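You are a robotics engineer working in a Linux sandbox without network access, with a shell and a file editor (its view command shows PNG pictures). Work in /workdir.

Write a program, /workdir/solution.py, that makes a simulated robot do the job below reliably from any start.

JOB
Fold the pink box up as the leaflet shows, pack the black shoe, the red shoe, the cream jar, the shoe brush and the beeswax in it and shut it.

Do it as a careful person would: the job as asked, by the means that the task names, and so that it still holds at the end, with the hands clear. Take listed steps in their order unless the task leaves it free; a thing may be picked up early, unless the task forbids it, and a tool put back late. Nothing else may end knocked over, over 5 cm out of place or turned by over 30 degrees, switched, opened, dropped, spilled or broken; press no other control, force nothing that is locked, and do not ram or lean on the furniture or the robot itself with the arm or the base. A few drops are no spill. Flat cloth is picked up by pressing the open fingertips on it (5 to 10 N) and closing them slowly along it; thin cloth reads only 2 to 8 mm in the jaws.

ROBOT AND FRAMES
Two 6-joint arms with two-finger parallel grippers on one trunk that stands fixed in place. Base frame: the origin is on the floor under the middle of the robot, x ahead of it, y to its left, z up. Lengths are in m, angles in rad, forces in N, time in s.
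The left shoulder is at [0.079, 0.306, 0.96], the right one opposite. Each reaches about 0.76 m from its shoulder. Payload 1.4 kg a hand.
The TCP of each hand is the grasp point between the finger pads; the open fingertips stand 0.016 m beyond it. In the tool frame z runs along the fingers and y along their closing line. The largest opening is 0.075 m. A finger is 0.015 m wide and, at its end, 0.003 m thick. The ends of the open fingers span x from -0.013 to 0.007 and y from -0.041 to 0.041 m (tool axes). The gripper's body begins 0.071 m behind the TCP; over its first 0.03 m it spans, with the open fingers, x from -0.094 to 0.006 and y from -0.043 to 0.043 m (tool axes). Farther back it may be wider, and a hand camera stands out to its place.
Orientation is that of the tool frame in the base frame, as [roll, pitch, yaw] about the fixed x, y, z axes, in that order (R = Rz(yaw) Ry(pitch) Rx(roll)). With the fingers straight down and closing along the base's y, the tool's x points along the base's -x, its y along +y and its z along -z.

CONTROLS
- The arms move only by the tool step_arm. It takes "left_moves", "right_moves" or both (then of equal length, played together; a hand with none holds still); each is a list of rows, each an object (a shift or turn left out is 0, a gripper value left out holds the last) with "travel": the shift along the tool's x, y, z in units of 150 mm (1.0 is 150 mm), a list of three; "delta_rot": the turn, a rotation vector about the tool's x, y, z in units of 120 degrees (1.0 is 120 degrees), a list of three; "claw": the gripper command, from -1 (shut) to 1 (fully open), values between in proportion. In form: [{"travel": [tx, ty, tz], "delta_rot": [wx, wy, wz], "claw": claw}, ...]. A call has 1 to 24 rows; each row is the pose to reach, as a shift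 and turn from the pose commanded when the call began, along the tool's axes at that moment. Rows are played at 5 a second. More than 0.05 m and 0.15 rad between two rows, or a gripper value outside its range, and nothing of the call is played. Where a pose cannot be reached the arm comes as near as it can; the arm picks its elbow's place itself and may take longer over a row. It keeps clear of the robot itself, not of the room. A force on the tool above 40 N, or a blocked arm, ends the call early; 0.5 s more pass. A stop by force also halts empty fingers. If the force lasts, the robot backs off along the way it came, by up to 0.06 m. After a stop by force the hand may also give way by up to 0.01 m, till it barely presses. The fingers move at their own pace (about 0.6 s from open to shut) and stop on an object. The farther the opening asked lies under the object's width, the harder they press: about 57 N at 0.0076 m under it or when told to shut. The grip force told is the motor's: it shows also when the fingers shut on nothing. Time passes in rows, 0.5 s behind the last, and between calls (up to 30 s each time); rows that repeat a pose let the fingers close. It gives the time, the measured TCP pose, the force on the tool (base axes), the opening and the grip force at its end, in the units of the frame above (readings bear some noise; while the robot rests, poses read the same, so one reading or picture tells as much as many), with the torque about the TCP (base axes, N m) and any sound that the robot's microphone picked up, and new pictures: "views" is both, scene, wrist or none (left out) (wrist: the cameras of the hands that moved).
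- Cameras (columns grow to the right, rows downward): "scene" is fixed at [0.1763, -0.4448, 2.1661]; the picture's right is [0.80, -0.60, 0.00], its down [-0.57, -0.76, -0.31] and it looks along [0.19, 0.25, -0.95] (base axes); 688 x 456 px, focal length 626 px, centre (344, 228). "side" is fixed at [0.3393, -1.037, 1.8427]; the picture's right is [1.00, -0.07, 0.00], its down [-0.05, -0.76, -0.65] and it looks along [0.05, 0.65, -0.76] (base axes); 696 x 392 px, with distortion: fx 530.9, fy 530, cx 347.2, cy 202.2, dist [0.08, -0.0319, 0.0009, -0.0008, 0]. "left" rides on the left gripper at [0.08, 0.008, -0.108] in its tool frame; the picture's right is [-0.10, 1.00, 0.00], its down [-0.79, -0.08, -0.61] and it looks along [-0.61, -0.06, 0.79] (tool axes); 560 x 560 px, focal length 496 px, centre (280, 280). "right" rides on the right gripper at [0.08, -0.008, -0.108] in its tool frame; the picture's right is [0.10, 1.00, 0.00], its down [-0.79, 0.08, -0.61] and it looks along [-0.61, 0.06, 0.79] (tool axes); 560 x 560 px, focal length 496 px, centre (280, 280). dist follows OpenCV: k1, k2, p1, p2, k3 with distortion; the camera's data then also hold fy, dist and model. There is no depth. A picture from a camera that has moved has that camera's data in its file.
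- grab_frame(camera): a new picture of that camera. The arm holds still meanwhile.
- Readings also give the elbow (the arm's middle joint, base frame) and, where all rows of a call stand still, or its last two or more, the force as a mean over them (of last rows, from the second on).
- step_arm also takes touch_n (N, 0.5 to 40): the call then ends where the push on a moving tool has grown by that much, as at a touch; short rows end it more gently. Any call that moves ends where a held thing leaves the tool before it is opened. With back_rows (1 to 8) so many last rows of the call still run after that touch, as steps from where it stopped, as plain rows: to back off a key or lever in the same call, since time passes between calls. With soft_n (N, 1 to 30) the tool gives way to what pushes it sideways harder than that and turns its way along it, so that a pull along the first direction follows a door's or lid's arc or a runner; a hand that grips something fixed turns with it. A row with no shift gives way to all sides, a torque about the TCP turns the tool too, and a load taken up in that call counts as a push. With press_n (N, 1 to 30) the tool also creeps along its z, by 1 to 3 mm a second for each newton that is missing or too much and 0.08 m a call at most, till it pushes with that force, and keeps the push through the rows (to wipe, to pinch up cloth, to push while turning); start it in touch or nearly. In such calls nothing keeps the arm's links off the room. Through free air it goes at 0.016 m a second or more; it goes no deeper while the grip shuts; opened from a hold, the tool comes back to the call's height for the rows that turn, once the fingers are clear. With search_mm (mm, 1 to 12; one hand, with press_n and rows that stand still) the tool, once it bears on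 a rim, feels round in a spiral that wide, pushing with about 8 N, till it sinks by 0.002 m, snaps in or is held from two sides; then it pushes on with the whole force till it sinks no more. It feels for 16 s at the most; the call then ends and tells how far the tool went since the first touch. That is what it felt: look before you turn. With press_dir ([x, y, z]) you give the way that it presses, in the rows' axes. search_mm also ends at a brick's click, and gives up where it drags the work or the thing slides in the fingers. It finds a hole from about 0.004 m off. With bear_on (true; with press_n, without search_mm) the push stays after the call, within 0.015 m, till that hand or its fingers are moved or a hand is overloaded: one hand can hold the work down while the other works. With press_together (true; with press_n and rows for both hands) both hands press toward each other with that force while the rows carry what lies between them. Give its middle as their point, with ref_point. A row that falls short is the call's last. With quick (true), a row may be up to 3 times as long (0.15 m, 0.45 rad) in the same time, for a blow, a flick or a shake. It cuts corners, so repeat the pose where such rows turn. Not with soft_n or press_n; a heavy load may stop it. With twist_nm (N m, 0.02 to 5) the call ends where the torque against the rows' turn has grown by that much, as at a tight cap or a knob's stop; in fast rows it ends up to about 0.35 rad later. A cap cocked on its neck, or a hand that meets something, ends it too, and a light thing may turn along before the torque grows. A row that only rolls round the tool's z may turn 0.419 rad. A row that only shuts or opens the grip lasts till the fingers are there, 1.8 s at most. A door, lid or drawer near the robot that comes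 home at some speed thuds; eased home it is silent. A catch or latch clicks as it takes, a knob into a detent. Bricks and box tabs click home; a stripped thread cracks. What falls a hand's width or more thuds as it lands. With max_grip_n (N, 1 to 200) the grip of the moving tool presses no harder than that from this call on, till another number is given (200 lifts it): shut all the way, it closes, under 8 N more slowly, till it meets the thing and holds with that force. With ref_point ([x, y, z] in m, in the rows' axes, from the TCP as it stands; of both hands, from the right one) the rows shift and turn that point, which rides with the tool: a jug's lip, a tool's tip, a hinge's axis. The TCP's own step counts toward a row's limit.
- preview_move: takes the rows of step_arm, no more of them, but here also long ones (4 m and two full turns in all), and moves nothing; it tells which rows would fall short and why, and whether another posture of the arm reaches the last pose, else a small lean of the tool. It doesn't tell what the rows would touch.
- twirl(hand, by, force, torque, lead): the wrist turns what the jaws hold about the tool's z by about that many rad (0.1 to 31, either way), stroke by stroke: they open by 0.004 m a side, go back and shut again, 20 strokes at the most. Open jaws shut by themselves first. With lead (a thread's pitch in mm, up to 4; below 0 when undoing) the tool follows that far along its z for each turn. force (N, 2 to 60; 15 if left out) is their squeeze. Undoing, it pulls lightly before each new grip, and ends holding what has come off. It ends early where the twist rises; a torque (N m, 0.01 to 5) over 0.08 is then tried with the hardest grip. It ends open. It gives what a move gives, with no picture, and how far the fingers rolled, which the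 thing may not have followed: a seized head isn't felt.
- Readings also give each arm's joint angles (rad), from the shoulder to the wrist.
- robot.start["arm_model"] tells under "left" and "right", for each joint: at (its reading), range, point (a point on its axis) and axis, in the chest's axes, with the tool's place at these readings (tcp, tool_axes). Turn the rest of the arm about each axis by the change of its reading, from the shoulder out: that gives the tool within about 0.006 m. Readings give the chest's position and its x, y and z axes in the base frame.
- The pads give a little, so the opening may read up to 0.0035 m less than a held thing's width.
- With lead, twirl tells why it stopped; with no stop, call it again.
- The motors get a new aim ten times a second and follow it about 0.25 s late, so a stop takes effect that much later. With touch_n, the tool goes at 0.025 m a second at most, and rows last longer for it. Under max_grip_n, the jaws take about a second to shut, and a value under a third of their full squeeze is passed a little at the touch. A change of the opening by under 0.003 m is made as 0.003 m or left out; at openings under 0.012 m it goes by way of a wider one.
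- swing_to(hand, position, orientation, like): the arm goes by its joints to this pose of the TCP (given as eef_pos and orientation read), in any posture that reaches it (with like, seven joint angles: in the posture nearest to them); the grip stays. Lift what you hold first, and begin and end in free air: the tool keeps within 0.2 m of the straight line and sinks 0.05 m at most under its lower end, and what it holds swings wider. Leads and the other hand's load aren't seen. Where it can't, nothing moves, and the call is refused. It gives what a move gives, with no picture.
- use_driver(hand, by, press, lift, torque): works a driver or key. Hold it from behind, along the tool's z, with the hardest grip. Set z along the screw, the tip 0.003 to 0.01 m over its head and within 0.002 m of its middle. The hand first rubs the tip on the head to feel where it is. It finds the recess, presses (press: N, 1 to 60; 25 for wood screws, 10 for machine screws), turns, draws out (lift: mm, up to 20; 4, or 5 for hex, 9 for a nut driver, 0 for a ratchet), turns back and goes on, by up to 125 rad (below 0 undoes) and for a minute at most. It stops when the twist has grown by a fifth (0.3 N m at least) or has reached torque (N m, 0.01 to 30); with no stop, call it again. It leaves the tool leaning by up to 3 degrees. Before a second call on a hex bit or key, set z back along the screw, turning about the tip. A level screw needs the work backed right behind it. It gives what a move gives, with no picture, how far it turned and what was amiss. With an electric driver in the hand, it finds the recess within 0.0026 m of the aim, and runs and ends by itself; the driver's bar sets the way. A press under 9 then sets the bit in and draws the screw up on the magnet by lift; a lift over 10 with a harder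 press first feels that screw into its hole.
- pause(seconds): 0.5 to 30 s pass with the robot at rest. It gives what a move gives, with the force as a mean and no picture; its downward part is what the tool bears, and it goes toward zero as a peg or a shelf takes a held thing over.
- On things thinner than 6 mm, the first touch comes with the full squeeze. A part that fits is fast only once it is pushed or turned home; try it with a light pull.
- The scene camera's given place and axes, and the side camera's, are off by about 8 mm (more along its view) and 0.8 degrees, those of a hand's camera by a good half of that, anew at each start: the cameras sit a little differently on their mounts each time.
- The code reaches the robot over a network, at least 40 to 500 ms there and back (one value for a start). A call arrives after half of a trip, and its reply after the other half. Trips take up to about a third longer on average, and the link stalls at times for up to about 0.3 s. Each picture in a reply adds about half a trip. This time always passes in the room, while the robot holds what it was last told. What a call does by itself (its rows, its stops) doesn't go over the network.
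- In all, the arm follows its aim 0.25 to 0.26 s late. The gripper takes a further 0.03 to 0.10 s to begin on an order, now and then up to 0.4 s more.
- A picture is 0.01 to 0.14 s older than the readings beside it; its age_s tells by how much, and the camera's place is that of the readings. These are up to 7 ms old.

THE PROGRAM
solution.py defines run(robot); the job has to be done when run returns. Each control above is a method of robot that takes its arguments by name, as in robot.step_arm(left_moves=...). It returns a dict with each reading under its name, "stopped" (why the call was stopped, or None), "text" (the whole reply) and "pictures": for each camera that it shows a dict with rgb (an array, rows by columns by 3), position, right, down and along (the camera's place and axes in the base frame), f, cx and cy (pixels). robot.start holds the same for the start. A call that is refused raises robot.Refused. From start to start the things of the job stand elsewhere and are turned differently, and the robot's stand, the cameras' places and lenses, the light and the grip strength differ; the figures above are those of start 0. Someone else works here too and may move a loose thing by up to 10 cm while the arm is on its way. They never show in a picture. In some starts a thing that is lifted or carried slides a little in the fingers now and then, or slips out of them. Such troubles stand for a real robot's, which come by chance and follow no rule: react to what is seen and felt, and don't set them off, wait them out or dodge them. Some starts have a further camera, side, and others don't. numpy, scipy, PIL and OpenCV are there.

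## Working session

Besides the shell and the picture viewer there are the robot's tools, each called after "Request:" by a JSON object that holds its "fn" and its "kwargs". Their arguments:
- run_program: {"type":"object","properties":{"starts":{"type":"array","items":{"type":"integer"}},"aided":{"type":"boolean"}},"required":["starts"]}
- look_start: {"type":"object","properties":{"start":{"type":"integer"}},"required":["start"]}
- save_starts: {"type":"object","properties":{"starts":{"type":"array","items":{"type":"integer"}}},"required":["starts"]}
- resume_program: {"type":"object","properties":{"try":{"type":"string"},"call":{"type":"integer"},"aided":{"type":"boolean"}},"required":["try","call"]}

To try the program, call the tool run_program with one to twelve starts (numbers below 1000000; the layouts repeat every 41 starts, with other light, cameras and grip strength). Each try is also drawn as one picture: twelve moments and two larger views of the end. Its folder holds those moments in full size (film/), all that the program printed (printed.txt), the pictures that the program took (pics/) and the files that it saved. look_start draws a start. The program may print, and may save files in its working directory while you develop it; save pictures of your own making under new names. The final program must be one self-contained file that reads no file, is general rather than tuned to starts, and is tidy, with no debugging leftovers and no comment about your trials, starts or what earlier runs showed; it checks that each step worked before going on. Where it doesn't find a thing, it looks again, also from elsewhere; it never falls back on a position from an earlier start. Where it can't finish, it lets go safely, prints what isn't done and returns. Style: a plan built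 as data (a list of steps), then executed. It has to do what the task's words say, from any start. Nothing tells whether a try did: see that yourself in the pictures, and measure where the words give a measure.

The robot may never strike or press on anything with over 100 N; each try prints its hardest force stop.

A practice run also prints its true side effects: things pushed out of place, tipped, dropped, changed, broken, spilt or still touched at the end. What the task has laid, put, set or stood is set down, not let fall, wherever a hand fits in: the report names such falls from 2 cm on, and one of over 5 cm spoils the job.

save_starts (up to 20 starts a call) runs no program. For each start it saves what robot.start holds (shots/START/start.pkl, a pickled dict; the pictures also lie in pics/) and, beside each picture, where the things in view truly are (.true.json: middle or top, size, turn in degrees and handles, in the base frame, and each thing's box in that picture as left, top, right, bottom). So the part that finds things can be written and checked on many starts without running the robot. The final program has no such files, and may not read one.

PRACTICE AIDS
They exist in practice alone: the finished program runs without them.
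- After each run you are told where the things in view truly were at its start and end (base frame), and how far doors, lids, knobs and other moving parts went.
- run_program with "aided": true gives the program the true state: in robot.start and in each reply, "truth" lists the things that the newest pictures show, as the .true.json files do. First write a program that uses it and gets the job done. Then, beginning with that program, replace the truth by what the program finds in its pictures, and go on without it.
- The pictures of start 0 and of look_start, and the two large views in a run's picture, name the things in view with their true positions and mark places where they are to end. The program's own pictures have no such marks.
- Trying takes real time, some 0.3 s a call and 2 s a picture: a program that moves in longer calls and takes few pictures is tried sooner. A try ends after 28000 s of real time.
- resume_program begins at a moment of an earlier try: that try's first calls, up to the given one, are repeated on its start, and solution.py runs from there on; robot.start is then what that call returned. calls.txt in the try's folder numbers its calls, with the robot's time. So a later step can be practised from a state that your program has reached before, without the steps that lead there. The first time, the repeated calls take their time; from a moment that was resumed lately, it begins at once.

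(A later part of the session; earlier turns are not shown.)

```bash
cd /workdir && cat > src/j_pack.py <<'E'
# ---------------------------------------------------------------- handling the things

def thing_points(name):
    long, wide, high = THINGS[name]
    return grid(np.linspace(-long / 2, long / 2, long // 9), np.linspace(-wide / 2, wide / 2, wide // 9), (high / 3, high))


class Grasp(Way):
    """The jaws take a thing across, pitched along it. If they come skewed, they turn it their way as they shut."""

    def __init__(self, name, across, pitch, skew):
        long, wide, high = THINGS[name]
        self.frame, self.skew, self.pitch, self.across = np.eye(4), skew, pitch, across
        self.width = long if abs(sin(across)) > 0.9 else wide
        self.turn = shift(z=max(high / 2, 14)) @ rz(across) @ DOWN @ ry(pitch) @ shift(z=10 - TIP)
        self.cost = abs(pitch) / 10 + abs(skew) / 4 + (self.width > wide)

    def at(self, height, gap, skewed=False):
        return Pose(self.frame @ shift(z=height) @ rz(self.skew * skewed) @ self.turn, gap)


class Pick(Grasp):
    def outline(self):
        return [self.at(height, min(self.width + 30, OPEN), True) for height in (70, 35, 0)]


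class Place(Grasp):
    def outline(self):
        return [self.at(height, self.width + 8) for height in (70, 35, 0)]


def grasp_choices(name):
    long, wide, _ = THINGS[name]
    turns = range(0, 360, 30) if long == wide else range(0, 360, 90) if long < 60 else (0, 180)
    return [(across, pitch) for across in turns for pitch in (-45, -30, -15, 0, 15, 30, 45)]


def best_transfer(cell, name, goals):
    """The best way to take a thing to one of some poses, given with their costs: (score, pick, place)."""
    obstacles, start, best = cell.obstacles(name), cell.things[name], (-np.inf, None, None)
    choices = grasp_choices(name)
    picks = Ways([Pick(name, *choice, skew) for choice in choices for skew in (-30, -15, 0, 15, 30)], NOTHING)
    for arm in cell.arms.values():
        options = {}
        for pick, room, _ in picks.open_to(arm, start, obstacles):
            options.setdefault((pick.across, pick.pitch), (room, pick))
        if not options:
            continue
        places = Ways([Place(name, *choice, 0) for choice in options], NOTHING)
        for goal, cost in goals:
            for place, room, _ in places.open_to(arm, goal, obstacles, spare=8):
                its_room, pick = options[place.across, place.pitch]
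                score = min(room, its_room) - pick.cost - cost
                if score > best[0]:
                    best = score, pick.given(arm, start), place.given(arm, goal)
    return best


def transfer(cell, name, pick, place):
    arm = pick.arm
    above, _, down = pick.outline()
    park(cell, OTHER[arm.hand])
    travel(arm, above)
    arm.move(above.toward(down, 0.4))
    arm.settle(1.5)
    arm.move(down, step=12)
    empty = cell.call("pause", seconds=1.5)[arm.hand + "_ft_force"]
    arm.move(*[pick.at(0, 0.0, True)] * 7, max_grip_n=20)
    show("gripped", pick)
    del cell.things[name]
    arm.move(pick.at(30, 0.0), pick.at(70, 0.0), step=15, holding=True)
    travel(arm, place.at(70, 0.0), apply(inverse(pick.turn), thing_points(name)))
    arm.move(place.at(50, 0.0))
    arm.settle(1.5)
    print("   weight", np.array(cell.call("pause", seconds=1.5)[arm.hand + "_ft_force"]), empty, arm.push())
    arm.move(place.at(10, 0.0), place.at(-2, 0.0), step=10, holding=True)
    show("down", place)
    arm.move(*[place.at(-1, arm.gap() + 10)] * 3, place.at(35, arm.gap() + 10), place.at(70, arm.gap() + 10), step=15, max_grip_n=200)
    cell.things[name] = place.frame
E
python3 - <<'E'
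s=open('/workdir/src/f_plan.py').read()
s=s.replace("def sweep(arm, poses, obstacles, tall=NOTHING):","def sweep(arm, poses, obstacles, tall=NOTHING, spare=-3):")
s=s.replace("nearby(obstacles, poses, 220)) - 3]","nearby(obstacles, poses, 220)) + spare]")
s=s.replace("def open_to(self, arm, box, obstacles):","def open_to(self, arm, box, obstacles, spare=-3):")
s=s.replace("obstacles, apply(box, self.tall))","obstacles, apply(box, self.tall), spare)")
open('/workdir/src/f_plan.py','w').write(s)
s=open('/workdir/src/c_arm.py').read()
s=s.replace('''        self.fixtures = NOTHING
''','''        self.fixtures, self.things = NOTHING, {}
''')
s=s.replace('''    def obstacles(self):
        return np.r_[apply(self.world.box(), surface(self.world.angles())), self.fixtures]''','''    def clutter(self, without=None):
        return np.concatenate([self.fixtures] + [apply(pose, thing_points(name)) for name, pose in self.things.items() if name != without])

    def obstacles(self, without=None):
        return np.r_[apply(self.world.box(), surface(self.world.angles())), self.clutter(without)]''')
open('/workdir/src/c_arm.py','w').write(s)
s=open('/workdir/src/a_geom.py').read()
s=s.replace('''NOTHING = np.zeros((0, 3))
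''','''NOTHING = np.zeros((0, 3))
THINGS = {"black shoe": (112, 45, 30), "red shoe": (112, 45, 30), "cream jar": (44, 44, 30),
          "shoe brush": (85, 26, 26), "beeswax": (50, 30, 22)}
''')
open('/workdir/src/a_geom.py','w').write(s)
s=open('/workdir/src/e_start.py').read()
s=s.replace('''def travel(arm, pose):
    """Swing to a pose, high enough to pass over all that stands on the table."""''','''def travel(arm, pose, load=NOTHING):
    """Go to a pose, high enough to pass over all that stands on the table, also with a load's points in the hand."""''')
s=s.replace('''        room = hand_clearance(way, np.full(len(way), OPEN), obstacles)[np.min(length(way[:, None, :3, 3] - ends.tool[:, :3, 3]), 1) > 15]
''','''        room = hand_clearance(way, np.full(len(way), OPEN), obstacles)
        if len(load):
            room = np.minimum(room, cKDTree(obstacles).query(apply(way, load))[0].min(1))
        room = room[np.min(length(way[:, None, :3, 3] - ends.tool[:, :3, 3]), 1) > 15]
''')
s=s.replace("best = max(best, (room, raised), key","best = max(best, (room, raised, way), key")
s=s.replace('''    up, over = best[1]
''','''    if len(load):
        return arm.move(*map(Pose, best[2]), step=30, turn=7, holding=True)
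    up, over = best[1]
''')
open('/workdir/src/e_start.py','w').write(s)
E
cat > y11.py <<'E'
SLOTS = {"black shoe": (52, -24, 0), "red shoe": (52, 32, 0), "cream jar": (-84, -20, 0), "shoe brush": (-62, 40, 0), "beeswax": (-33, -20, 90)}
def true_things(cell):
    off = cell.world.state[:2] - np.array(DEV.truth['pink box']['centre'][:2]) * 1000
    for n in THINGS:
        t = DEV.truth[n]; cell.things[n] = box_at(*(np.array(t['centre'][:2]) * 1000 + off), t['yaw'] + (0 if n == 'beeswax' else 90))
def run(robot):
    cell = begin(robot); DEV.strict = True; w = cell.world; cell.things = {}
    w.set_angle('back wall', 28, 1)
    go(cell, (443, 20, 75)); scene(cell); true_things(cell)
    for n, (x, y, yaw) in SLOTS.items():
        goals = [(w.box() @ shift(x, y, CARD) @ rz(yaw + f), 0) for f in (range(0, 360, 30) if 'jar' in n else (0, 180))]
        score, pick, place = best_transfer(cell, n, goals); note(n, score, pick)
        transfer(cell, n, pick, place)
    park(cell); scene(cell); go(cell, (443, 75, 75)); scene(cell); checkpoint(cell, 'packed')
E
sed -i 's/self.gap() + 10/self.gap() + 10/' src/j_pack.py; sed -i "s/return dict(stopped=None, text='')/return dict(stopped=None, text='', left_ft_force=[0,0,0], right_ft_force=[0,0,0])/" dryrun.py
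./mk.sh y8.py,y11.py runs/090_start18/ck_flap.pkl && python3 dryrun.py
```

```text
call 441
== carry 4 of 4 score 0 left {'gap': 28.0, 'cost': 0.0} None
== black shoe score 11 left {'skew': 0, 'pitch': 0, 'across': 180, 'width': 45, 'cost': 0.0} None
   weight [0 0 0] [0, 0, 0] [0. 0. 0.]
== red shoe score 8 left {'skew': 0, 'pitch': 0, 'across': 0, 'width': 45, 'cost': 0.0} None
   weight [0 0 0] [0, 0, 0] [0. 0. 0.]
== cream jar score 17 right {'skew': 0, 'pitch': 15, 'across': 210, 'width': 44, 'cost': 1.5} None
   weight [0 0 0] [0, 0, 0] [0. 0. 0.]
== shoe brush score 9 right {'skew': -15, 'pitch': 0, 'across': 0, 'width': 26, 'cost': 3.75} None
   weight [0 0 0] [0, 0, 0] [0. 0. 0.]
== beeswax score 10 right {'skew': 0, 'pitch': 0, 'across': 180, 'width': 30, 'cost': 0.0} None
   weight [0 0 0] [0, 0, 0] [0. 0. 0.]
== carry 4 of 4 score 0 left {'gap': 28.0, 'cost': 0.0} None
dry ok 525 calls 1 s
```

Request:
{"fn": "resume_program", "kwargs": {"try": "090_start18", "call": 441, "aided": true}}

```text
start 18: the program ran to its end; ended at 1144 s after 108 calls; force stops 0; side effects: none; picture: runs/091_start18/film.png
truly, at the start (base frame, m): pink box middle [0.369, -0.078, 0.741], turned -2.0 degrees; black shoe middle [0.467, 0.286, 0.755], turned 96.0 degrees; pink box inside top [0.369, -0.077, 0.743], turned -2.0 degrees; red shoe middle [0.308, 0.339, 0.755], turned -48.0 degrees; cream jar middle [0.199, -0.373, 0.755], turned 26.0 degrees; shoe brush middle [0.521, -0.323, 0.753], turned -135.0 degrees; beeswax middle [0.433, -0.295, 0.751], turned -139.0 degrees; pink box inner wall middle [0.363, -0.215, 0.741], turned to 0.0 degrees (shut 90.0, open 0.0); pink box wall top middle [0.364, -0.192, 0.741], turned to -0.0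 degrees (shut 90.0, open 0.0); pink box front wall middle [0.365, -0.168, 0.741], turned to -0.0 degrees (shut 90.0, open 0.0); pink box left front ear middle [0.223, -0.164, 0.741], turned to 0.0 degrees (shut 90.0, open 0.0); pink box left side middle [0.227, -0.072, 0.741], turned to 0.0 degrees (shut 90.0, open 0.0); pink box right front ear middle [0.507, -0.175, 0.741], turned to 0.0 degrees (shut 90.0, open 0.0); orange last forepart middle [0.326, -0.445, 0.767], turned -90.0 degrees; pink box right side middle [0.511, -0.084, 0.741], turned to 0.0 degrees (shut 90.0, open 0.0); pink box back wall middle [0.372, 0.011, 0.741], turned to -0.0 degrees (shut 90.0, open 0.0)
truly, at the end (base frame, m): pink box middle [0.441, 0.077, 0.741], turned 75.0 degrees; black shoe middle [0.477, 0.119, 0.758], turned -17.0 degrees; pink box inside top [0.439, 0.078, 0.743], turned 75.0 degrees; red shoe middle [0.419, 0.135, 0.758], turned 165.0 degrees; cream jar middle [0.438, -0.011, 0.758], turned 136.0 degrees; shoe brush middle [0.387, 0.028, 0.756], turned -15.0 degrees; beeswax middle [0.452, 0.039, 0.754], turned -15.0 degrees; red last forepart middle [0.327, -0.53, 0.767], turned -90.0 degrees; green last forepart middle [0.326, -0.615, 0.767], turned -90.0 degrees; orange last forepart middle [0.327, -0.442, 0.767], turned -93.0 degrees; yellow last forepart middle [0.471, -0.53, 0.767], turned -90.0 degrees; blue last forepart middle [0.471, -0.615, 0.767], turned -90.0 degrees; pink box right lid wing middle [0.322, 0.232, 0.81], turned to 83.6 degrees (shut 90.0, open 0.0)
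truly, parts that move: pink box inner wall turns from 90 (shut) to 0 (open) degrees: 0 at the start, 0 to 102.3 on the way, 100.6 at the end; pink box wall top turns from 90 (shut) to 0 (open) degrees: -0 at the start, -0 to 78.3 on the way, 78.2 at the end; pink box front wall turns from 90 (shut) to 0 (open) degrees: -0 at the start, -0 to 89.6 on the way, 89.4 at the end; pink box left front ear turns from 90 (shut) to 0 (open) degrees: 0 at the start, 0 to 0 on the way, 0 at the end; pink box left side turns from 90 (shut) to 0 (open) degrees: 0 at the start, 0 to 88.5 on the way, 88.5 at the end; pink box right front ear turns from 90 (shut) to 0 (open) degrees: 0 at the start, 0 to 89.9 on the way, 89.9 at the end; pink box right side turns from 90 (shut) to 0 (open) degrees: 0 at the start, 0 to 88.5 on the way, 88 at the end; pink box back wall turns from 90 (shut) to 0 (open) degrees: -0 at the start, -0 to 33.1 on the way, 31.5 at the end
== carry 4 of 4 score 0 left {'gap': 28.0, 'cost': 0.0} None
  clamped miss [-1.3 -0.8 -1.4] P [0.  0.1 0.6] g2 SR88 FR90 BR85 FW89 WT78 IW101 BW31 LID-1 WR84
scene 0.87 [445.6  21.6  74.9] SL91 SR88 FL82 FR85 BL86 BR89 FW90 WT82 IW98 BW30 WL90 WR89 FLAP70 | 442 21 z741 yaw75 t0 WR84
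== black shoe score 11 left {'skew': 0, 'pitch': 0, 'across': 180, 'width': 45, 'cost': 0.0} None
  gripped miss [-1.2 -0.1 -2.9] P [-0.1  0.3  1.2] g40 SR88 FR90 BR85 BW31 WR84
   weight [-4.4  3.5  0.4] [1.0, -0.1, 0.2] [0.2 0.1 0.1]
  down miss [-0.1 -1.3  0.9] P [-0.2  0.3 -0.1] g40 SL88 SR88 FR90 BL88 BR85 FW89 WT78 IW101 BW31
== red shoe score 8 left {'skew': 0, 'pitch': 0, 'across': 0, 'width': 45, 'cost': 0.0} None
  gripped miss [-0.4 -0.3 -1.2] P [-0.   0.1  1.2] g38 SR88 BR85 BW31 LID-1 WR84 FLAP67
   weight [ 4.3 -1.9 -1. ] [-0.2, -0.6, 0.7] [-0.   0.3  0.3]
  down miss [-1.6 -0.3 -0.5] P [0.2 0.2 0.1] g38 SR88 FR90 BR85 FW89 WT78 IW101 BW31 LID-1 WR84
== cream jar score 12 right {'skew': 0, 'pitch': 15, 'across': 240, 'width': 44, 'cost': 1.5} None
  gripped miss [  0.4 -10.    4.8] P [-0.9  2.2 -4.9] g43 SL88 BL88 WL83 WR84
   weight [ 0.3  0.8 -0.2] [-1.3, 1.7, 9.2] [ 0.1  0.1 -0.1]
  down miss [0.3 1.  8.1] P [ 0.8 -0.5 -2.6] g43 SL88 FR90 BL88 FW89 WT78 IW101 BW31 LID-1 WL83
== shoe brush score 12 right {'skew': 0, 'pitch': 0, 'across': 0, 'width': 26, 'cost': 0.0} None
  gripped miss [-0.4  0.8 -2.6] P [-0.1 -0.1  0.9] g26 SL88 BL88 FW89 WT78 IW101
   weight [0.5 0.  1. ] [-0.1, -0.5, 0.9] [-0.  -0.1 -0.1]
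  down miss [ 0.4  1.7 -0.5] P [-0.  -0.   0.1] g26 SL88 BL88 BR85 FW89 WT78 IW101 BW31 LID-1 WL83
== beeswax score 8 right {'skew': 0, 'pitch': -15, 'across': 90, 'width': 50, 'cost': 2.5} None
  gripped miss [-1.3 -1.4 -1.6] P [-0.3  0.1  1.1] g50 SL88 BL88 FW89 WT78 IW101 WL83
   weight [ 0.7 -0.2  0.7] [-0.1, 0.5, -0.4] [-0.1 -0.2  0.4]
  down miss [-0.5  0.4  0.8] P [ 0.1  0.1 -0.3] g50 SL88 SR88 FR90 BL88 BR85 FW89 WT78 IW101 BW31
scene 0.90 [447.1  21.2  75.3] SL91 SR88 FL82 FR85 BL86 BR88 FW90 WT82 IW98 BW30 WL90 WR89 FLAP71 | 444 21 z741 yaw75 t0 WR84
== carry 4 of 4 score 0 left {'gap': 28.0, 'cost': 0.0} None
  clamped miss [-0.8  0.8 -1.1] P [-0.1 -0.2  0.4] g2 SR88 FR90 BR85 FW89 WT78 IW101 BW32 WR84
scene 0.91 [444.5  78.2  75.1] SL91 SR88 FL82 FR85 BL85 BR88 FW90 WT82 IW98 BW30 WL90 WR89 FLAP72 | 441 77 z741 yaw75 t0 WR84
CHECKPOINT packed call 549 t1143
```

```bash
cd /workdir
cat > src/i_shut.py <<'E'
# ---------------------------------------------------------------- shutting the lid

class Tuck(Finger):
    """The open jaws straddle the lid's edge. The rear finger sweeps the lid over, the front one presses its flap in."""

    WALL, LID, FLAP, TORQUE = 41.1, 128.1, 32.5, 240.0
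    GAP, BITE, PUSH = 68.0, 21.0, 10.0

    def __init__(self, angles, sense, pitch):
        super().__init__(crease_frame(angles, "back wall"), sense, pitch)
        self.rest, self.flap = angles["back wall"] + angles["lid"], angles["lid flap"]

    def behind(self, angle):
        """The rear pad is behind the lid's edge, while the lid and the back wall rise as one."""
        radius = self.WALL + self.LID
        need = self.TORQUE / radius * np.clip((angle - self.rest) / 25, 0, 1)
        return self.at(radius * cos(angle) + 3, radius * sin(angle) - 22, 0.0, 56.0, (-need / sin(angle), 0))

    def on_lid(self, slope, reach, gap, lean=0.0, force=None):
        """The rear fingertip lies on the sloping lid, so far from its crease."""
        need = self.TORQUE / reach
        x, z = CARD / 2 * sin(slope) - reach * cos(slope), self.WALL + reach * sin(slope) + CARD / 2 * cos(slope)
        return self.at(x, z, lean, gap, force or (-need * sin(slope - 25), -need * cos(slope - 25)))

    def caged(self, slope):
        """The front pad stands just before the flap's edge, so that the box cannot slide away."""
        front = self.LID * cos(slope) + self.FLAP * cos(slope - self.flap) + 2
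        reach = max(np.interp(slope, (30, 75), (75, 106)), (front - self.GAP) / cos(slope))
        return self.on_lid(slope, reach, front - reach * cos(slope))

    def folded(self, slope, share=1.0, gap=GAP, lean=None):
        """The flap lies flat against the front pad."""
        span = np.sqrt(self.GAP ** 2 - self.BITE ** 2)
        press = (self.TORQUE + share * self.PUSH * (self.LID * sin(slope) - self.BITE)) / (self.LID - span)
        lean = slope - bearing(span, self.BITE) if lean is None else lean
        return self.on_lid(slope, self.LID - span, gap, lean, (share * self.PUSH, -press))

    def outline(self):
        start = self.behind(self.rest - 8)
        return [Pose(shift(z=75) @ start.tool, start.gap), start, self.behind(70), self.caged(72),
                self.caged(24), self.folded(22), self.folded(11)]


class Backing(Way):
    """Both open fingertips stand against the back wall."""

    def __init__(self, frame, tilt, cant, roll):
        self.frame, self.turn = frame @ shift(3, 0, 26), ry(tilt) @ rx(cant) @ rz(roll) @ DOWN
        self.spot, self.cost = np.array([FINGER_END * cos(roll), 0, TIP]), abs(cant) / 10

    def at(self, height, share=0.0):
        return Pose(self.frame @ shift(min(height, 25), 0, max(height - 10, 0)) @ self.turn @ shift(*-self.spot), OPEN,
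                    self.frame[:3, :3] @ (-9 * share, 0, 0), self.spot)

    def outline(self):
        return [self.at(65), self.at(32), self.at(0), self.at(0, 1)]
E
cat > y10.py <<'E'
def shut_ways(L):
    fr = crease_frame(L, 'back wall')
    def tucks(sl, only=None):
        out = []
        for sense in (1, -1):
            for pitch in (-25, -12, 0, 12):
                if only and (sense, pitch) != only: continue
                t = Tuck(L, sense, pitch)
                t.outline = (lambda t=t, o=Tuck.outline(t)[sl]: o)
                out.append(t)
        return Ways(out, surface(L, family('back wall') + FRONT))
    C = {**L, 'back wall': 88, 'lid': 68}
    B = Ways([Backing(fr, t, c, r) for t in (15, 30, 45, 60) for c in (-15, 0, 15) for r in (0, 180)], surface(C, ['back wall', 'left back ear', 'right back ear']))
    P = Ways(front_pinches(-100, -70, 70, 100), surface({**L, 'back wall': 90, 'lid': 18}, FRONT))
    return tucks, B, P
def shut(cell):
    w = cell.world; tucks, B, P = shut_ways(w.angles()); before = w.box()
    score, tuck, back = arrange(cell, w.box(), tucks(slice(4, None)), B); note('tuck', score, tuck, back)
    score, t2, pinch = arrange(cell, w.box(), tucks(slice(0, 4), (tuck.sense, tuck.pitch)), P); note('sweep', score, t2, pinch); print(pinch.wall[:3, 3])
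    assert t2.arm is tuck.arm
    del tuck.outline
    take_places(cell, tuck, pinch); back.frame = w.box() @ inverse(before) @ back.frame
    arm = tuck.arm; cell.look('scene')
    top, start = tuck.outline()[:2]
    arm.move(top, top, top.toward(start, 0.5)); arm.settle(1.5); arm.move(start, step=12)
    arm.move(*[tuck.behind(angle) for angle in np.arange(tuck.rest - 4, 99, 4)], *[tuck.caged(74)] * 3, step=12); show('caged', tuck); print(truebox())
    w.set_angle('back wall', 90, 1); w.set_angle('lid', 16, 1)
    let_go(pinch); show('free', tuck); print(truebox()); park(cell, pinch.arm.hand); cell.look('scene'); print(truebox())
    for ss in ((68, 62, 56, 50), (46, 42, 38), (34, 30, 27, 24)):
        arm.move(*[tuck.caged(s) for s in ss], step=6); show(ss[-1], tuck); print('     ', tuck.miss(), truebox())
    if abs(now('left wing') - 86) > 5 or abs(now('right wing') - 86) > 5: return
    w.set_angle('lid', 66, 1)
    travel(back.arm, back.at(60)); back.arm.move(back.at(45), back.at(28)); back.arm.settle(1.5); back.arm.move(back.at(8), back.at(0), step=8); show('back', back); print(truebox())
    checkpoint(cell, 'backed')
    def both(t, share):
        a = arm.rows([t], 4, 3); b = [r for i in range(len(a)) for r in [(p := back.arm.goal.toward(back.at(0, share), (i + 1) / len(a)), back.arm.plan(p)[1])]]
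        cell.play({arm: a, back.arm: b}); show('t', tuck); print('     ', tuck.miss(), 'A', back.miss(), back.arm.push(), truebox())
    both(tuck.folded(22), 1)
    for s in (18, 14, 11): both(tuck.folded(s), 1)
    both(tuck.folded(11, 0, 75), 0.2)
    both(tuck.on_lid(5, 63.4, 75, -1, (0, -7)), 0.2)
    both(tuck.on_lid(0, 63.4, 75, 4, (0, -10)), 0.2)
    both(tuck.on_lid(0, 63.4, 75, 4, (0, -18)), 0.2)
    arm.move(tuck.on_lid(0, 63.4, 75, 4, (0, -0.1)), step=10)
    arm.move(Pose(shift(z=40) @ arm.goal.tool), step=10); show('up', tuck)
    let_go(back); park(cell); cell.look('scene'); print(hinges(), truebox()); checkpoint(cell, 'tucked')
    cell.call('pause', seconds=20); cell.look('scene'); print(hinges(), truebox())
def run(robot):
    global hinges
    cell = begin(robot); DEV.strict = True; w = cell.world
    hinges = lambda: ' '.join('%s%.0f' % (v, DEV.truth[k]['now']) for k, v in SHORT.items() if k in DEV.seen and v in ('BW', 'LID', 'FLAP', 'WL', 'WR'))
    w.set_angle('lid flap', 67, 1)
    shut(cell)
E
./mk.sh y8.py,y10.py runs/091_start18/ck_packed.pkl && python3 dryrun.py | grep -v '^     '
```

```text
call 549  File "solution.py", line 1620
    a = arm.rows([t], 4, 3); b = [r for i in range(len(a)) for r in [(p := back.arm.goal.toward(back.at(0, share), (i + 1) / len(a)), back.arm.plan(p)[1])]]
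                                                                      ^^^^^^^^^^^^^^^^^^^^^^^^^^^^^^^^^^^^^^^^^^^^^^^^^^^^^^^^^^^^^^
SyntaxError: assignment expression cannot be used in a comprehension iterable expression
```

```bash
cd /workdir && python3 - <<'E'
s=open('src/c_arm.py').read()
a=s.index('    def rows(self, poses, step, turn):'); b=s.index('    def encode(self, rows):')
s=s[:a]+'''    def row_count(self, before, after, step, turn):
        """How many rows the way between two poses takes."""
        _, commands, margins = self.plan(stack([before, after]))
        if margins[1] < 0:
            raise Stuck(f"the {self.hand} arm cannot reach its place")
        way = inverse(forward(self.hand, commands[0])) @ forward(self.hand, commands[1])
        return int(max(length(way[:3, 3]) / step, length(turn_of(way)) / turn)) + 1

'''+s[b:]
s=s.replace('''        for pose, aim in rows:
            self.trail''','''        for pose, aim in zip(rows, self.plan(stack(rows))[1]):
            self.trail''')
s=s.replace('''    def move(self, *poses, step=25.0, turn=6.0, **options):
        return self.cell.play({self: self.rows(poses, step, turn)}, **options)
''','''    def move(self, *poses, **options):
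        return self.cell.move({self: poses}, **options)
''')
a=s.index('    def play(self, rows, holding=False'); b=s.index('    def look(self, camera):')
s=s[:a]+'''    def move(self, ways, step=25.0, turn=6.0, holding=False, **options):
        """Move one arm, or both in step, through poses; False if that was cut short. A slip ends it only while holding."""
        rows = {arm: [arm.goal] for arm in ways}
        for poses in zip(*ways.values()):
            ends = {arm: Pose(pose.tool, rows[arm][-1].gap if pose.gap is None else pose.gap, pose.force, pose.at)
                    for arm, pose in zip(ways, poses)}
            count = max(arm.row_count(rows[arm][-1], end, step, turn) for arm, end in ends.items())
            for arm, end in ends.items():
                rows[arm] += [rows[arm][-1].toward(end, (i + 1) / count) for i in range(count)]
        for first in range(1, len(next(iter(rows.values()))), 24):
            kept = {arm: arm.goal for arm in self.arms.values()}
            reply = self.call("step_arm", **{f"{arm.hand}_moves": arm.encode(way[first:first + 24]) for arm, way in rows.items()}, **options)
            if reply["stopped"] or "out of reach" in reply["text"]:
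                for arm in self.arms.values():
                    arm.resume()
                if holding or "left the tool" not in (reply["stopped"] or ""):
                    return False
                first += int(re.search(r"stopped in row (\\d+)", reply["text"])[1]) - 1
                count = len(next(iter(rows.values())))
                return self.move({arm: rows.get(arm, [goal] * count)[first:] for arm, goal in kept.items()}, step, turn, **options)
        return True

'''+s[b:]
open('src/c_arm.py','w').write(s)
s=open('dev.py').read()
s=s.replace("_play = Cell.play","_play = Cell.move").replace("def _devplay(s, rows, **o):\n    ok = _play(s, rows, **o)","def _devplay(s, rows, *a, **o):\n    ok = _play(s, rows, *a, **o)").replace("Cell.play = _devplay","Cell.move = _devplay")
open('dev.py','w').write(s)
s=open('y10.py').read()
a=s.index("        a = arm.rows([t]"); b=s.index("; show('t', tuck)")
s=s[:a]+"        cell.move({arm: [t], back.arm: [back.at(0, share)]}, 5, 3)"+s[b:]
open('y10.py','w').write(s)
E
./mk.sh y8.py,y10.py runs/091_start18/ck_packed.pkl && python3 dryrun.py | grep -v '^     '
```

```text
call 549
== tuck score 5 left {'sense': -1, 'along': 0.0, 'pitch': 12, 'cost': 1.5, 'rest': np.float64(30.67721019566841), 'flap': np.float64(67.0)} (array([ 0. , 70.4]), [-0.5, 0.0, -0.87])
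== sweep score 15 left {'sense': -1, 'along': 0.0, 'pitch': 12, 'cost': 1.5, 'rest': np.float64(30.67721019566841), 'flap': np.float64(67.0)} (array([0., 0.]), [0.26, 0.0, -0.97])
[-100.   -67.4   27. ]
441 77 z741 yaw75 t0
441 77 z741 yaw75 t0
441 77 z741 yaw75 t0
441 77 z741 yaw75 t0
 441 77 z741 yaw75 t0
 441 77 z741 yaw75 t0
dry ok 585 calls 0 s
```

Request:
{"fn": "resume_program", "kwargs": {"try": "091_start18", "call": 549, "aided": true}}

```text
start 18: the program crashed; ended at 1188 s after 24 calls; force stops 0; side effects: sample box lid is still touched; sample box flap is still touched; picture: runs/092_start18/film.png
truly, at the start (base frame, m): pink box middle [0.369, -0.078, 0.741], turned -2.0 degrees; black shoe middle [0.467, 0.286, 0.755], turned 96.0 degrees; pink box inside top [0.369, -0.077, 0.743], turned -2.0 degrees; red shoe middle [0.308, 0.339, 0.755], turned -48.0 degrees; cream jar middle [0.199, -0.373, 0.755], turned 26.0 degrees; shoe brush middle [0.521, -0.323, 0.753], turned -135.0 degrees; beeswax middle [0.433, -0.295, 0.751], turned -139.0 degrees; pink box inner wall middle [0.363, -0.215, 0.741], turned to 0.0 degrees (shut 90.0, open 0.0); pink box wall top middle [0.364, -0.192, 0.741], turned to -0.0 degrees (shut 90.0, open 0.0); pink box front wall middle [0.365, -0.168, 0.741], turned to -0.0 degrees (shut 90.0, open 0.0); pink box left front ear middle [0.223, -0.164, 0.741], turned to 0.0 degrees (shut 90.0, open 0.0); pink box left side middle [0.227, -0.072, 0.741], turned to 0.0 degrees (shut 90.0, open 0.0); pink box right front ear middle [0.507, -0.175, 0.741], turned to 0.0 degrees (shut 90.0, open 0.0); orange last forepart middle [0.326, -0.445, 0.767], turned -90.0 degrees; pink box right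 side middle [0.511, -0.084, 0.741], turned to 0.0 degrees (shut 90.0, open 0.0); pink box back wall middle [0.372, 0.011, 0.741], turned to -0.0 degrees (shut 90.0, open 0.0)
truly, at the end (base frame, m): pink box middle [0.48, 0.065, 0.741], turned 75.0 degrees; black shoe middle [0.518, 0.106, 0.758], turned -18.0 degrees; pink box inside top [0.479, 0.065, 0.743], turned 75.0 degrees; red shoe middle [0.46, 0.123, 0.758], turned 165.0 degrees; cream jar middle [0.479, -0.025, 0.758], turned 135.0 degrees; shoe brush middle [0.427, 0.015, 0.756], turned -15.0 degrees; beeswax middle [0.492, 0.026, 0.754], turned -16.0 degrees; pink box lid middle [0.44, 0.076, 0.841], turned to 23.7 degrees (shut 90.0, open 0.0); pink box lid flap middle [0.48, 0.065, 0.895], turned to 79.8 degrees (shut 90.0, open 0.0); pink box wall top middle [0.544, 0.047, 0.783], turned to 77.8 degrees (shut 90.0, open 0.0); pink box back wall middle [0.414, 0.083, 0.762], turned to 90.6 degrees (shut 90.0, open 0.0); pink box inner wall middle [0.54, 0.048, 0.764], turned to 101.0 degrees (shut 90.0, open 0.0); pink box left lid wing middle [0.423, -0.042, 0.837], turned to 83.3 degrees (shut 90.0, open 0.0); pink box right lid wing middle [0.486, 0.187, 0.837], turned to 83.6 degrees (shut 90.0, open 0.0); pink box front wall middle [0.547, 0.046, 0.762], turned to 89.4 degrees (shut 90.0, open 0.0); pink box left back ear middle [0.391, -0.013, 0.762], turned to 90.1 degrees (shut 90.0, open 0.0)
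truly, parts that move: pink box inner wall turns from 90 (shut) to 0 (open) degrees: 0 at the start, 0 to 102.3 on the way, 101 at the end; pink box wall top turns from 90 (shut) to 0 (open) degrees: -0 at the start, -0 to 78.2 on the way, 77.8 at the end; pink box front wall turns from 90 (shut) to 0 (open) degrees: -0 at the start, -0 to 89.7 on the way, 89.4 at the end; pink box left front ear turns from 90 (shut) to 0 (open) degrees: 0 at the start, 0 to 0 on the way, 0 at the end; pink box left side turns from 90 (shut) to 0 (open) degrees: 0 at the start, 0 to 88.5 on the way, 88.4 at the end; pink box right front ear turns from 90 (shut) to 0 (open) degrees: 0 at the start, 0 to 0 on the way, 0 at the end; pink box right side turns from 90 (shut) to 0 (open) degrees: 0 at the start, 0 to 88.3 on the way, 88 at the end; pink box back wall turns from 90 (shut) to 0 (open) degrees: -0 at the start, -0 to 90.6 on the way, 90.6 at the end
-0.5, 0.0, -0.87])
== sweep score 15 left {'sense': -1, 'along': 0.0, 'pitch': 12, 'cost': 1.5, 'rest': np.float64(30.67721019566841), 'flap': np.float64(67.0)} (array([0., 0.]), [0.26, 0.0, -0.97])
[-100.   -67.4   27. ]
  caged tip [-29.  143.8] P [-1.3  0.1 -1.6] g40 LID14 WL83 WR84 FLAP67
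443 77 z741 yaw75 t0
  free tip [-29.1 143.8] P [-1.3  0.1 -1.7] g40 BW91 LID14 WL83 WR84 FLAP67
443 77 z741 yaw75 t0
480 65 z741 yaw74 t0
  50 tip [-54.9 110.8] P [-1.2  0.7 -2.8] g59 BW91 LID11 WL83 WR84 FLAP70
      [-0.5  2.2  0.7] 480 65 z741 yaw74 t0
  38 tip [-60.9 100.2] P [-1.   2.1 -5.7] g69 BW91 LID17 WL83 WR84 FLAP79
      [-0.9  2.8  8.3] 480 65 z741 yaw74 t0
  24 tip [-67.   94.7] P [-1.   3.4 -8.9] g69 BW91 LID24 WL83 WR84 FLAP80
      [-6.4  4.  19. ] 480 65 z741 yaw75 t0
  REFUSED swing_to it found no way there; nothing moved
Traceback (most recent call last):
  File "solution.py", line 1630, in run
    shut(cell)
    ~~~~^^^^^^
  File "solution.py", line 1611, in shut
    travel(back.arm, back.at(60)); back.arm.move(back.at(45), back.at(28)); back.arm.settle(1.5); back.arm.move(back.at(8), back.at(0), step=8); show('back', back); print(truebox())
    ~~~~~~^^^^^^^^^^^^^^^^^^^^^^^
  File "solution.py", line 786, in travel
    arm.swing(Pose(over, pose.gap))
    ~~~~~~~~~^^^^^^^^^^^^^^^^^^^^^^
  File "solution.py", line 407, in swing
    self.cell.call("swing_to", hand=self.hand, position=(target[:3, 3] / 1000).tolist(),
    ~~~~~~~~~~~~~~^^^^^^^^^^^^^^^^^^^^^^^^^^^^^^^^^^^^^^^^^^^^^^^^^^^^^^^^^^^^^^^^^^^^^^
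  File "solution.py", line 1519, in _devcall
    try: r = _call(s, name, **a)
             ~~~~~^^^^^^^^^^^^^^
  File "solution.py", line 478, in call
    reply = getattr(self.robot, name)(**arguments)
Refused: it found no way there; nothing moved
```

```bash
cd /workdir && python3 - <<'E'
s=open('src/i_shut.py').read()
s=s.replace('''    def __init__(self, angles, sense, pitch):
        super().__init__(crease_frame(angles, "back wall"), sense, pitch)''','''    def __init__(self, angles, sense, pitch, along):
        super().__init__(crease_frame(angles, "back wall"), sense, pitch, along)''')
a=s.index('    def caged(self'); b=s.index('    def folded(self')
s=s[:a]+'''    def lowering(self, slope):
        """The front pad stays just before the flap's edge."""
        front = self.LID * cos(slope) + self.FLAP * cos(slope - self.flap) + 4
        reach = max(np.interp(slope, (30, 55), (85, 108)), (front - self.GAP) / cos(slope))
        return self.on_lid(slope, reach, max(front - reach * cos(slope), 56))

'''+s[b:]
s=s.replace('''self.behind(70), self.caged(72),
                self.caged(24)''','''self.behind(70), self.lowering(75), self.lowering(52),
                self.lowering(24)''')
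s=s.replace('''    def __init__(self, frame, tilt, cant, roll):
        self.frame, self.turn = frame @ shift(3, 0, 26)''','''    def __init__(self, frame, along, tilt, cant, roll):
        self.frame, self.turn = frame @ shift(3, along, 26)''')
open('src/i_shut.py','w').write(s)
s=open('src/f_plan.py').read()
s=s.replace("thickness + 25","thickness + 18").replace("shift(x, -67.4, 27)","shift(x, -67.4, 31)")
open('src/f_plan.py','w').write(s)
E
cat > /tmp/m1.py <<'E'
import sys; sys.path.insert(0,'/workdir')
from maps import *
L={**F,'back wall':32,'lid':0,'left wing':86,'right wing':86,'lid flap':67}
fr=crease_frame(L,'back wall')
def tucks(sl,along):
    out=[]
    for sense in (1,-1):
        for pitch in (-25,-12,0,12,25):
            t=Tuck(L,sense,pitch,along)
            t.outline=(lambda t=t,o=Tuck.outline(t)[sl]: o)
            out.append(t)
    return Ways(out, surface(L,family('back wall')+FRONT))
C={**L,'back wall':88,'lid':68}
for th in (58,52):
  P=Ways(front_pinches(-100,-90,-80,80,90,100,leans=(-35,-25,-15,0,15,25,35)), swept({**L,'back wall':90},'lid',15,25,90-th,without=FRONT))
  for p,r in zip(P.ways,P.room):
    if p.wall[0,3]>0: print(th,p.wall[0,3],p.turn[:3,2].round(2),p.turn[:3,0].round(2),r.round(1))
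for along in (-30,0,30):
    B=Ways([Backing(fr,along+d,t,c,r) for d in (-18,0,18) for t in (15,30,45,60) for c in (-20,0,20) for r in (0,180)], surface(C,['back wall','left back ear','right back ear']))
    fmap('tuck %d'%along, [(tucks(slice(5,None),along),B)], (30,45,60,75,90),xs=(380,410,440,470))
    fmap('sweep', [(tucks(slice(0,5),along),P)], (30,45,60,75,90),xs=(380,410,440,470))
E
python3 /tmp/m1.py
```

```text
58 80.0 [-0.3  0.  -1. ] [-1.   0.   0.3] 8.1
58 80.0 [-0.4  0.  -0.9] [-0.9  0.   0.4] 17.5
58 80.0 [-0.6  0.  -0.8] [-0.8  0.   0.6] 0.8
58 90.0 [-0.3  0.  -1. ] [-1.   0.   0.3] 17.7
58 90.0 [-0.4  0.  -0.9] [-0.9  0.   0.4] 9.0
58 100.0 [-0.3  0.  -1. ] [-1.   0.   0.3] 9.0
58 100.0 [-0.4  0.  -0.9] [-0.9  0.   0.4] 1.9
58 100.0 [-0.6  0.  -0.8] [-0.8  0.   0.6] 1.8
52 80.0 [-0.4  0.  -0.9] [-0.9  0.   0.4] 2.6
52 80.0 [-0.6  0.  -0.8] [-0.8  0.   0.6] 0.8
52 90.0 [-0.3  0.  -1. ] [-1.   0.   0.3] 2.6
52 90.0 [-0.4  0.  -0.9] [-0.9  0.   0.4] 5.0
52 100.0 [-0.3  0.  -1. ] [-1.   0.   0.3] 2.6
52 100.0 [-0.4  0.  -0.9] [-0.9  0.   0.4] 1.9
52 100.0 [-0.6  0.  -0.8] [-0.8  0.   0.6] 1.8
tuck -30 0.008 s
          yaw 30     |     yaw 45     |     yaw 60     |     yaw 75     |     yaw 90    
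470    .  .  .  .  . |  .  .  .  . -1 |  .  .  .  .  . |  1  0  .  .  . |  1  .  .  .  .
440    . -0 -1 -0  1 |  .  .  .  .  2 |  5  .  .  .  1 |  5  9  5 -1  . |  4  3 -1 -1  3
410    1  1 -0  1  2 |  .  0  .  2  2 |  4  6  .  2  1 |  4 10  4  .  . |  2  1  .  .  1
380    1  3  1  2  1 |  .  4 -0  2  3 |  2  1  3  0  2 |  .  .  .  .  . |  .  .  .  .  .
sweep 0.003 s
          yaw 30     |     yaw 45     |     yaw 60     |     yaw 75     |     yaw 90    
470    .  .  .  .  . |  .  .  .  .  . |  .  .  .  .  . |  .  .  .  .  . |  2  4  2 -1  1
440    .  .  .  .  . |  .  .  .  .  . |  .  .  .  .  . |  .  . -1  2  . | -0  5  4  2 -1
410    .  .  .  .  . |  .  .  .  .  . |  .  .  .  .  . |  . -1 -1  1  2 |  .  .  .  .  .
380    .  .  .  .  . |  .  .  .  .  . |  .  .  .  .  . |  .  .  .  .  . |  .  .  .  .  .
tuck 0 0.009 s
          yaw 30     |     yaw 45     |     yaw 60     |     yaw 75     |     yaw 90    
470    .  . -0 -0  1 |  .  .  . -0  2 |  .  .  .  . -1 |  5  4  .  .  . |  1  .  .  .  1
440    2 -0 -1  2  3 |  .  .  .  2  2 |  5  .  .  2  1 |  8  7  2  .  1 |  5  3  .  3  5
410    1  3  0  2  2 |  0  5  1  2  3 |  6  6  2 -0  0 |  8  7  1  .  . |  1  1  .  1  1
380    4  2  2  2  5 |  .  6  1  4  4 |  .  . -0 -0 -0 |  .  .  .  .  . |  .  .  .  .  .
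sweep 0.003 s
          yaw 30     |     yaw 45     |     yaw 60     |     yaw 75     |     yaw 90    
470    .  .  .  .  . |  .  .  .  .  . |  .  .  .  .  . |  .  .  .  .  . |  2  4  2  1  1
440    .  .  .  .  . |  .  .  .  .  . |  .  .  .  .  . |  . -1  1  .  . | -0  5  2  2 -1
410    .  .  .  .  . |  .  .  .  .  . |  .  .  .  .  . |  .  . -0  2  2 |  .  .  .  .  .
380    .  .  .  .  . |  .  .  .  .  . |  .  .  .  .  . |  .  .  .  .  . |  .  .  .  .  .
tuck 30 0.010 s
          yaw 30     |     yaw 45     |     yaw 60     |     yaw 75     |     yaw 90    
470    1 -1 -1  1  3 |  .  .  0  3  1 |  .  . -0  0  1 |  8  5  .  .  . |  .  .  .  .  1
440    1  2  1  2  4 |  4  .  3  1  3 |  6  .  .  1  1 | 10  4 -1  1  1 |  3 -1 -1  3  4
410    4  2  2  4  4 |  1  5  1  4  4 |  1  4  1  2  2 |  3  2  .  .  . |  1  .  .  1  2
380    4  3  4  3  4 | -1 -0  1  5  6 |  .  0  1  1  1 |  .  .  .  .  . |  .  .  .  .  .
sweep 0.003 s
          yaw 30     |     yaw 45     |     yaw 60     |     yaw 75     |     yaw 90    
470    .  .  .  .  . |  .  .  .  .  . |  .  .  .  .  . |  .  .  .  .  . |  1  2 -1  1  1
440    .  .  .  .  . |  .  .  .  .  . |  .  .  .  .  . | -1 -1  1  .  . | -0  4  2  2 -1
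410    .  .  .  .  . |  .  .  .  .  . |  .  .  .  .  . |  .  .  .  .  . |  .  .  .  .  .
380    .  .  .  .  . |  .  .  .  .  . |  .  .  .  .  . |  .  .  .  .  . |  .  .  .  .  .
```

```bash
cd /workdir && cp src/i_shut.py old/i_shut_Y.py && cat > src/i_shut.py <<'E'
# ---------------------------------------------------------------- shutting the lid

class Sweep(Way):
    """The fingers' slanted edges raise the lid and hook over its rim; then their tips press it down."""

    WALL, LID, TORQUE, GAP = 41.1, 128.1, 240.0, 50.0
    RAMP, HOOK = np.array([-24.0, 0, -8]), np.array([-45.0, 0, -31])

    def __init__(self, angles, along):
        self.frame, self.rest = crease_frame(angles, "back wall") @ shift(y=along), angles["back wall"] + angles["lid"]

    def at(self, spot, x, z, lean, force):
        return Pose(self.frame @ shift(x, 0, z) @ ry(lean) @ rz(180) @ DOWN @ shift(*-spot), self.GAP,
                    self.frame[:3, :3] @ (force[0], 0, force[1]), spot)

    def behind(self, angle):
        """The lid and the back wall rise as one."""
        radius, spot = self.WALL + self.LID + 1, self.RAMP + (self.HOOK - self.RAMP) * np.clip((angle - 72) / 24, 0, 1)
        need = self.TORQUE / radius * np.clip((angle - self.rest) / 25, 0, 1)
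        return self.at(spot, radius * cos(angle), radius * sin(angle), np.clip(95 - angle, 0, 45), (-need * sin(angle), need * cos(angle)))

    def hooked(self, slope):
        """Pushing down the lid keeps the box from sliding."""
        need, along = self.TORQUE / self.LID, np.interp(slope, (50, 75), (2, 5))
        force = along * cos(slope) - need * sin(slope), -along * sin(slope) - need * cos(slope)
        return self.at(self.HOOK, -(self.LID + 1) * cos(slope), self.WALL + (self.LID + 1) * sin(slope), 0, force)

    def on_lid(self, slope, force=None):
        lean, reach = np.interp(slope, (28, 48), (45, 0)), np.interp(slope, (28, 48), (52, 63))
        off = CARD / 2 + FINGER_END * abs(sin(lean - slope))
        force = force or (-self.TORQUE / reach * sin(slope - 22), -self.TORQUE / reach)
        return self.at(np.array([0, 0, TIP]), off * sin(slope) - reach * cos(slope), self.WALL + reach * sin(slope) + off * cos(slope), lean, force)

    def outline(self):
        start = self.behind(self.rest - 10)
        return [Pose(shift(z=60) @ start.tool, self.GAP), start, self.behind(70), self.hooked(78),
                self.on_lid(48), self.on_lid(26), self.on_lid(8, (-5, -20))]


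class Shoehorn(Finger):
    """The back of a finger stands over the front wall and holds the lid's flap in while it goes down."""

    PUSH = 7.5

    def tip(self, x, height=0.0, share=0.0):
        return self.at(x + 2.7, 47.5 + height, 20, 60.0, (-self.PUSH * share, 0), inner=True)

    def outline(self):
        return [self.tip(25, 30), self.tip(25), self.tip(-8, 0, 1), self.tip(-17, 0, 1)]
E
cat > /tmp/m1.py <<'E'
import sys; sys.path.insert(0,'/workdir')
from maps import *
L={**F,'back wall':32,'lid':0,'left wing':86,'right wing':86,'lid flap':67}
def sweeps(sl,along):
    t=Sweep(L,along); t.outline=(lambda t=t,o=Sweep.outline(t)[sl]: o)
    return Ways([t], NOTHING)
P=Ways(front_pinches(-70,-35,0,35,70), surface({**L,'back wall':90,'lid':12},FRONT))
for along in (0,30):
    B=Ways([Shoehorn(crease_frame(L,'front wall'),s,p,-along) for s in (1,-1) for p in (-30,-15,0,15)], NOTHING)
    fmap('tuck %d'%along, [(sweeps(slice(5,None),along),B)], (-30,0,30,60,90),xs=(340,380,420,460))
    fmap('sweep', [(sweeps(slice(0,4),along),P)], (-30,0,30,60,90),xs=(340,380,420,460))
    fmap('alone', [(sweeps(slice(None),along),None)], (-30,0,30,60,90),xs=(340,380,420,460))
E
python3 /tmp/m1.py
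```

```text
tuck 0 0.003 s
         yaw -30     |     yaw 0      |     yaw 30     |     yaw 60     |     yaw 90    
460    . 16 15  .  . | 17 14  3  .  . |  4  .  .  .  . |  .  .  .  .  . |  .  .  .  .  .
420    2 16 14 10  . | 18 21  9  .  . | 12  2  .  .  . |  .  .  .  .  . |  .  .  .  .  .
380    4 14  9 16  2 | 20 22 14  1  . | 17  9  .  .  . |  .  0  .  .  . |  .  .  .  .  .
340    5  8  7 16  7 | 22 22 18  5  . | 22 13  3  .  . |  .  .  .  .  . |  .  .  .  .  .
sweep 0.003 s
         yaw -30     |     yaw 0      |     yaw 30     |     yaw 60     |     yaw 90    
460    .  .  .  .  . |  .  4  4  .  . | 19 19 19  5  . |  .  .  .  .  . |  .  .  .  .  .
420    .  .  .  .  . |  .  4  3  7  . | 17 19 19 19  . |  .  .  .  .  . |  .  .  .  .  .
380    .  .  .  .  . |  .  .  8  8  8 | 14 11  6  8 11 |  .  .  .  .  . |  .  .  .  .  .
340    .  .  .  2 17 |  .  8  9 17 12 |  .  .  .  .  . |  .  .  .  .  . |  .  .  .  .  .
alone 0.001 s
         yaw -30     |     yaw 0      |     yaw 30     |     yaw 60     |     yaw 90    
460    .  .  .  .  . |  2 14  3  .  . |  8  .  .  .  . |  .  .  .  .  . |  .  .  .  .  .
420    .  .  .  .  . |  . 17  9  .  . | 14  4  .  .  . |  .  .  .  .  . |  .  .  .  .  .
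380    .  .  .  .  . |  . 14 14  1  . | 19  9  .  .  . |  .  .  .  .  . |  .  .  .  .  .
340    .  .  .  2  4 |  .  9 18  5  . |  .  .  .  .  . |  .  .  .  .  . |  .  .  .  .  .
tuck 30 0.003 s
         yaw -30     |     yaw 0      |     yaw 30     |     yaw 60     |     yaw 90    
460    . 13 15 11  . | 18 19  7  .  . |  8  .  .  .  . |  .  .  .  .  . |  .  .  .  .  .
420    . 16 11 15  4 | 20 22 13  .  . | 13  5  .  .  . |  .  .  .  .  . |  .  .  .  .  .
380    1 10  9 14  9 | 22 22 17  4  . | 19  9  .  .  . |  .  .  .  .  . |  .  .  .  .  .
340    3  8  7 15 13 | 22 22 20  7  . |  2  6  4  .  . |  .  .  .  .  . |  .  .  .  .  .
sweep 0.003 s
         yaw -30     |     yaw 0      |     yaw 30     |     yaw 60     |     yaw 90    
460    .  .  .  .  . |  .  .  .  3  . | 15 18 15 14  . |  .  .  .  .  . |  .  .  .  .  .
420    .  .  .  .  . |  .  .  5 12  5 | 13 15 11 12  . |  .  .  .  .  . |  .  .  .  .  .
380    .  .  .  . 11 |  .  4 22 22 21 |  .  .  .  .  . |  .  .  .  .  . |  .  .  .  .  .
340    .  .  .  . 17 |  .  5 22 22 22 |  .  .  .  .  . |  .  .  .  .  . |  .  .  .  .  .
alone 0.001 s
         yaw -30     |     yaw 0      |     yaw 30     |     yaw 60     |     yaw 90    
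460    .  .  .  .  . |  . 18  7  .  . | 10  .  .  .  . |  .  .  .  .  . |  .  .  .  .  .
420    .  .  .  .  . |  . 15 13  .  . | 15  5  .  .  . |  .  .  .  .  . |  .  .  .  .  .
380    .  .  .  .  9 |  . 10 17  4  . |  .  .  .  .  . |  .  .  .  .  . |  .  .  .  .  .
340    .  .  .  . 13 |  .  5 20  7  . |  .  .  .  .  . |  .  .  .  .  . |  .  .  .  .  .
```

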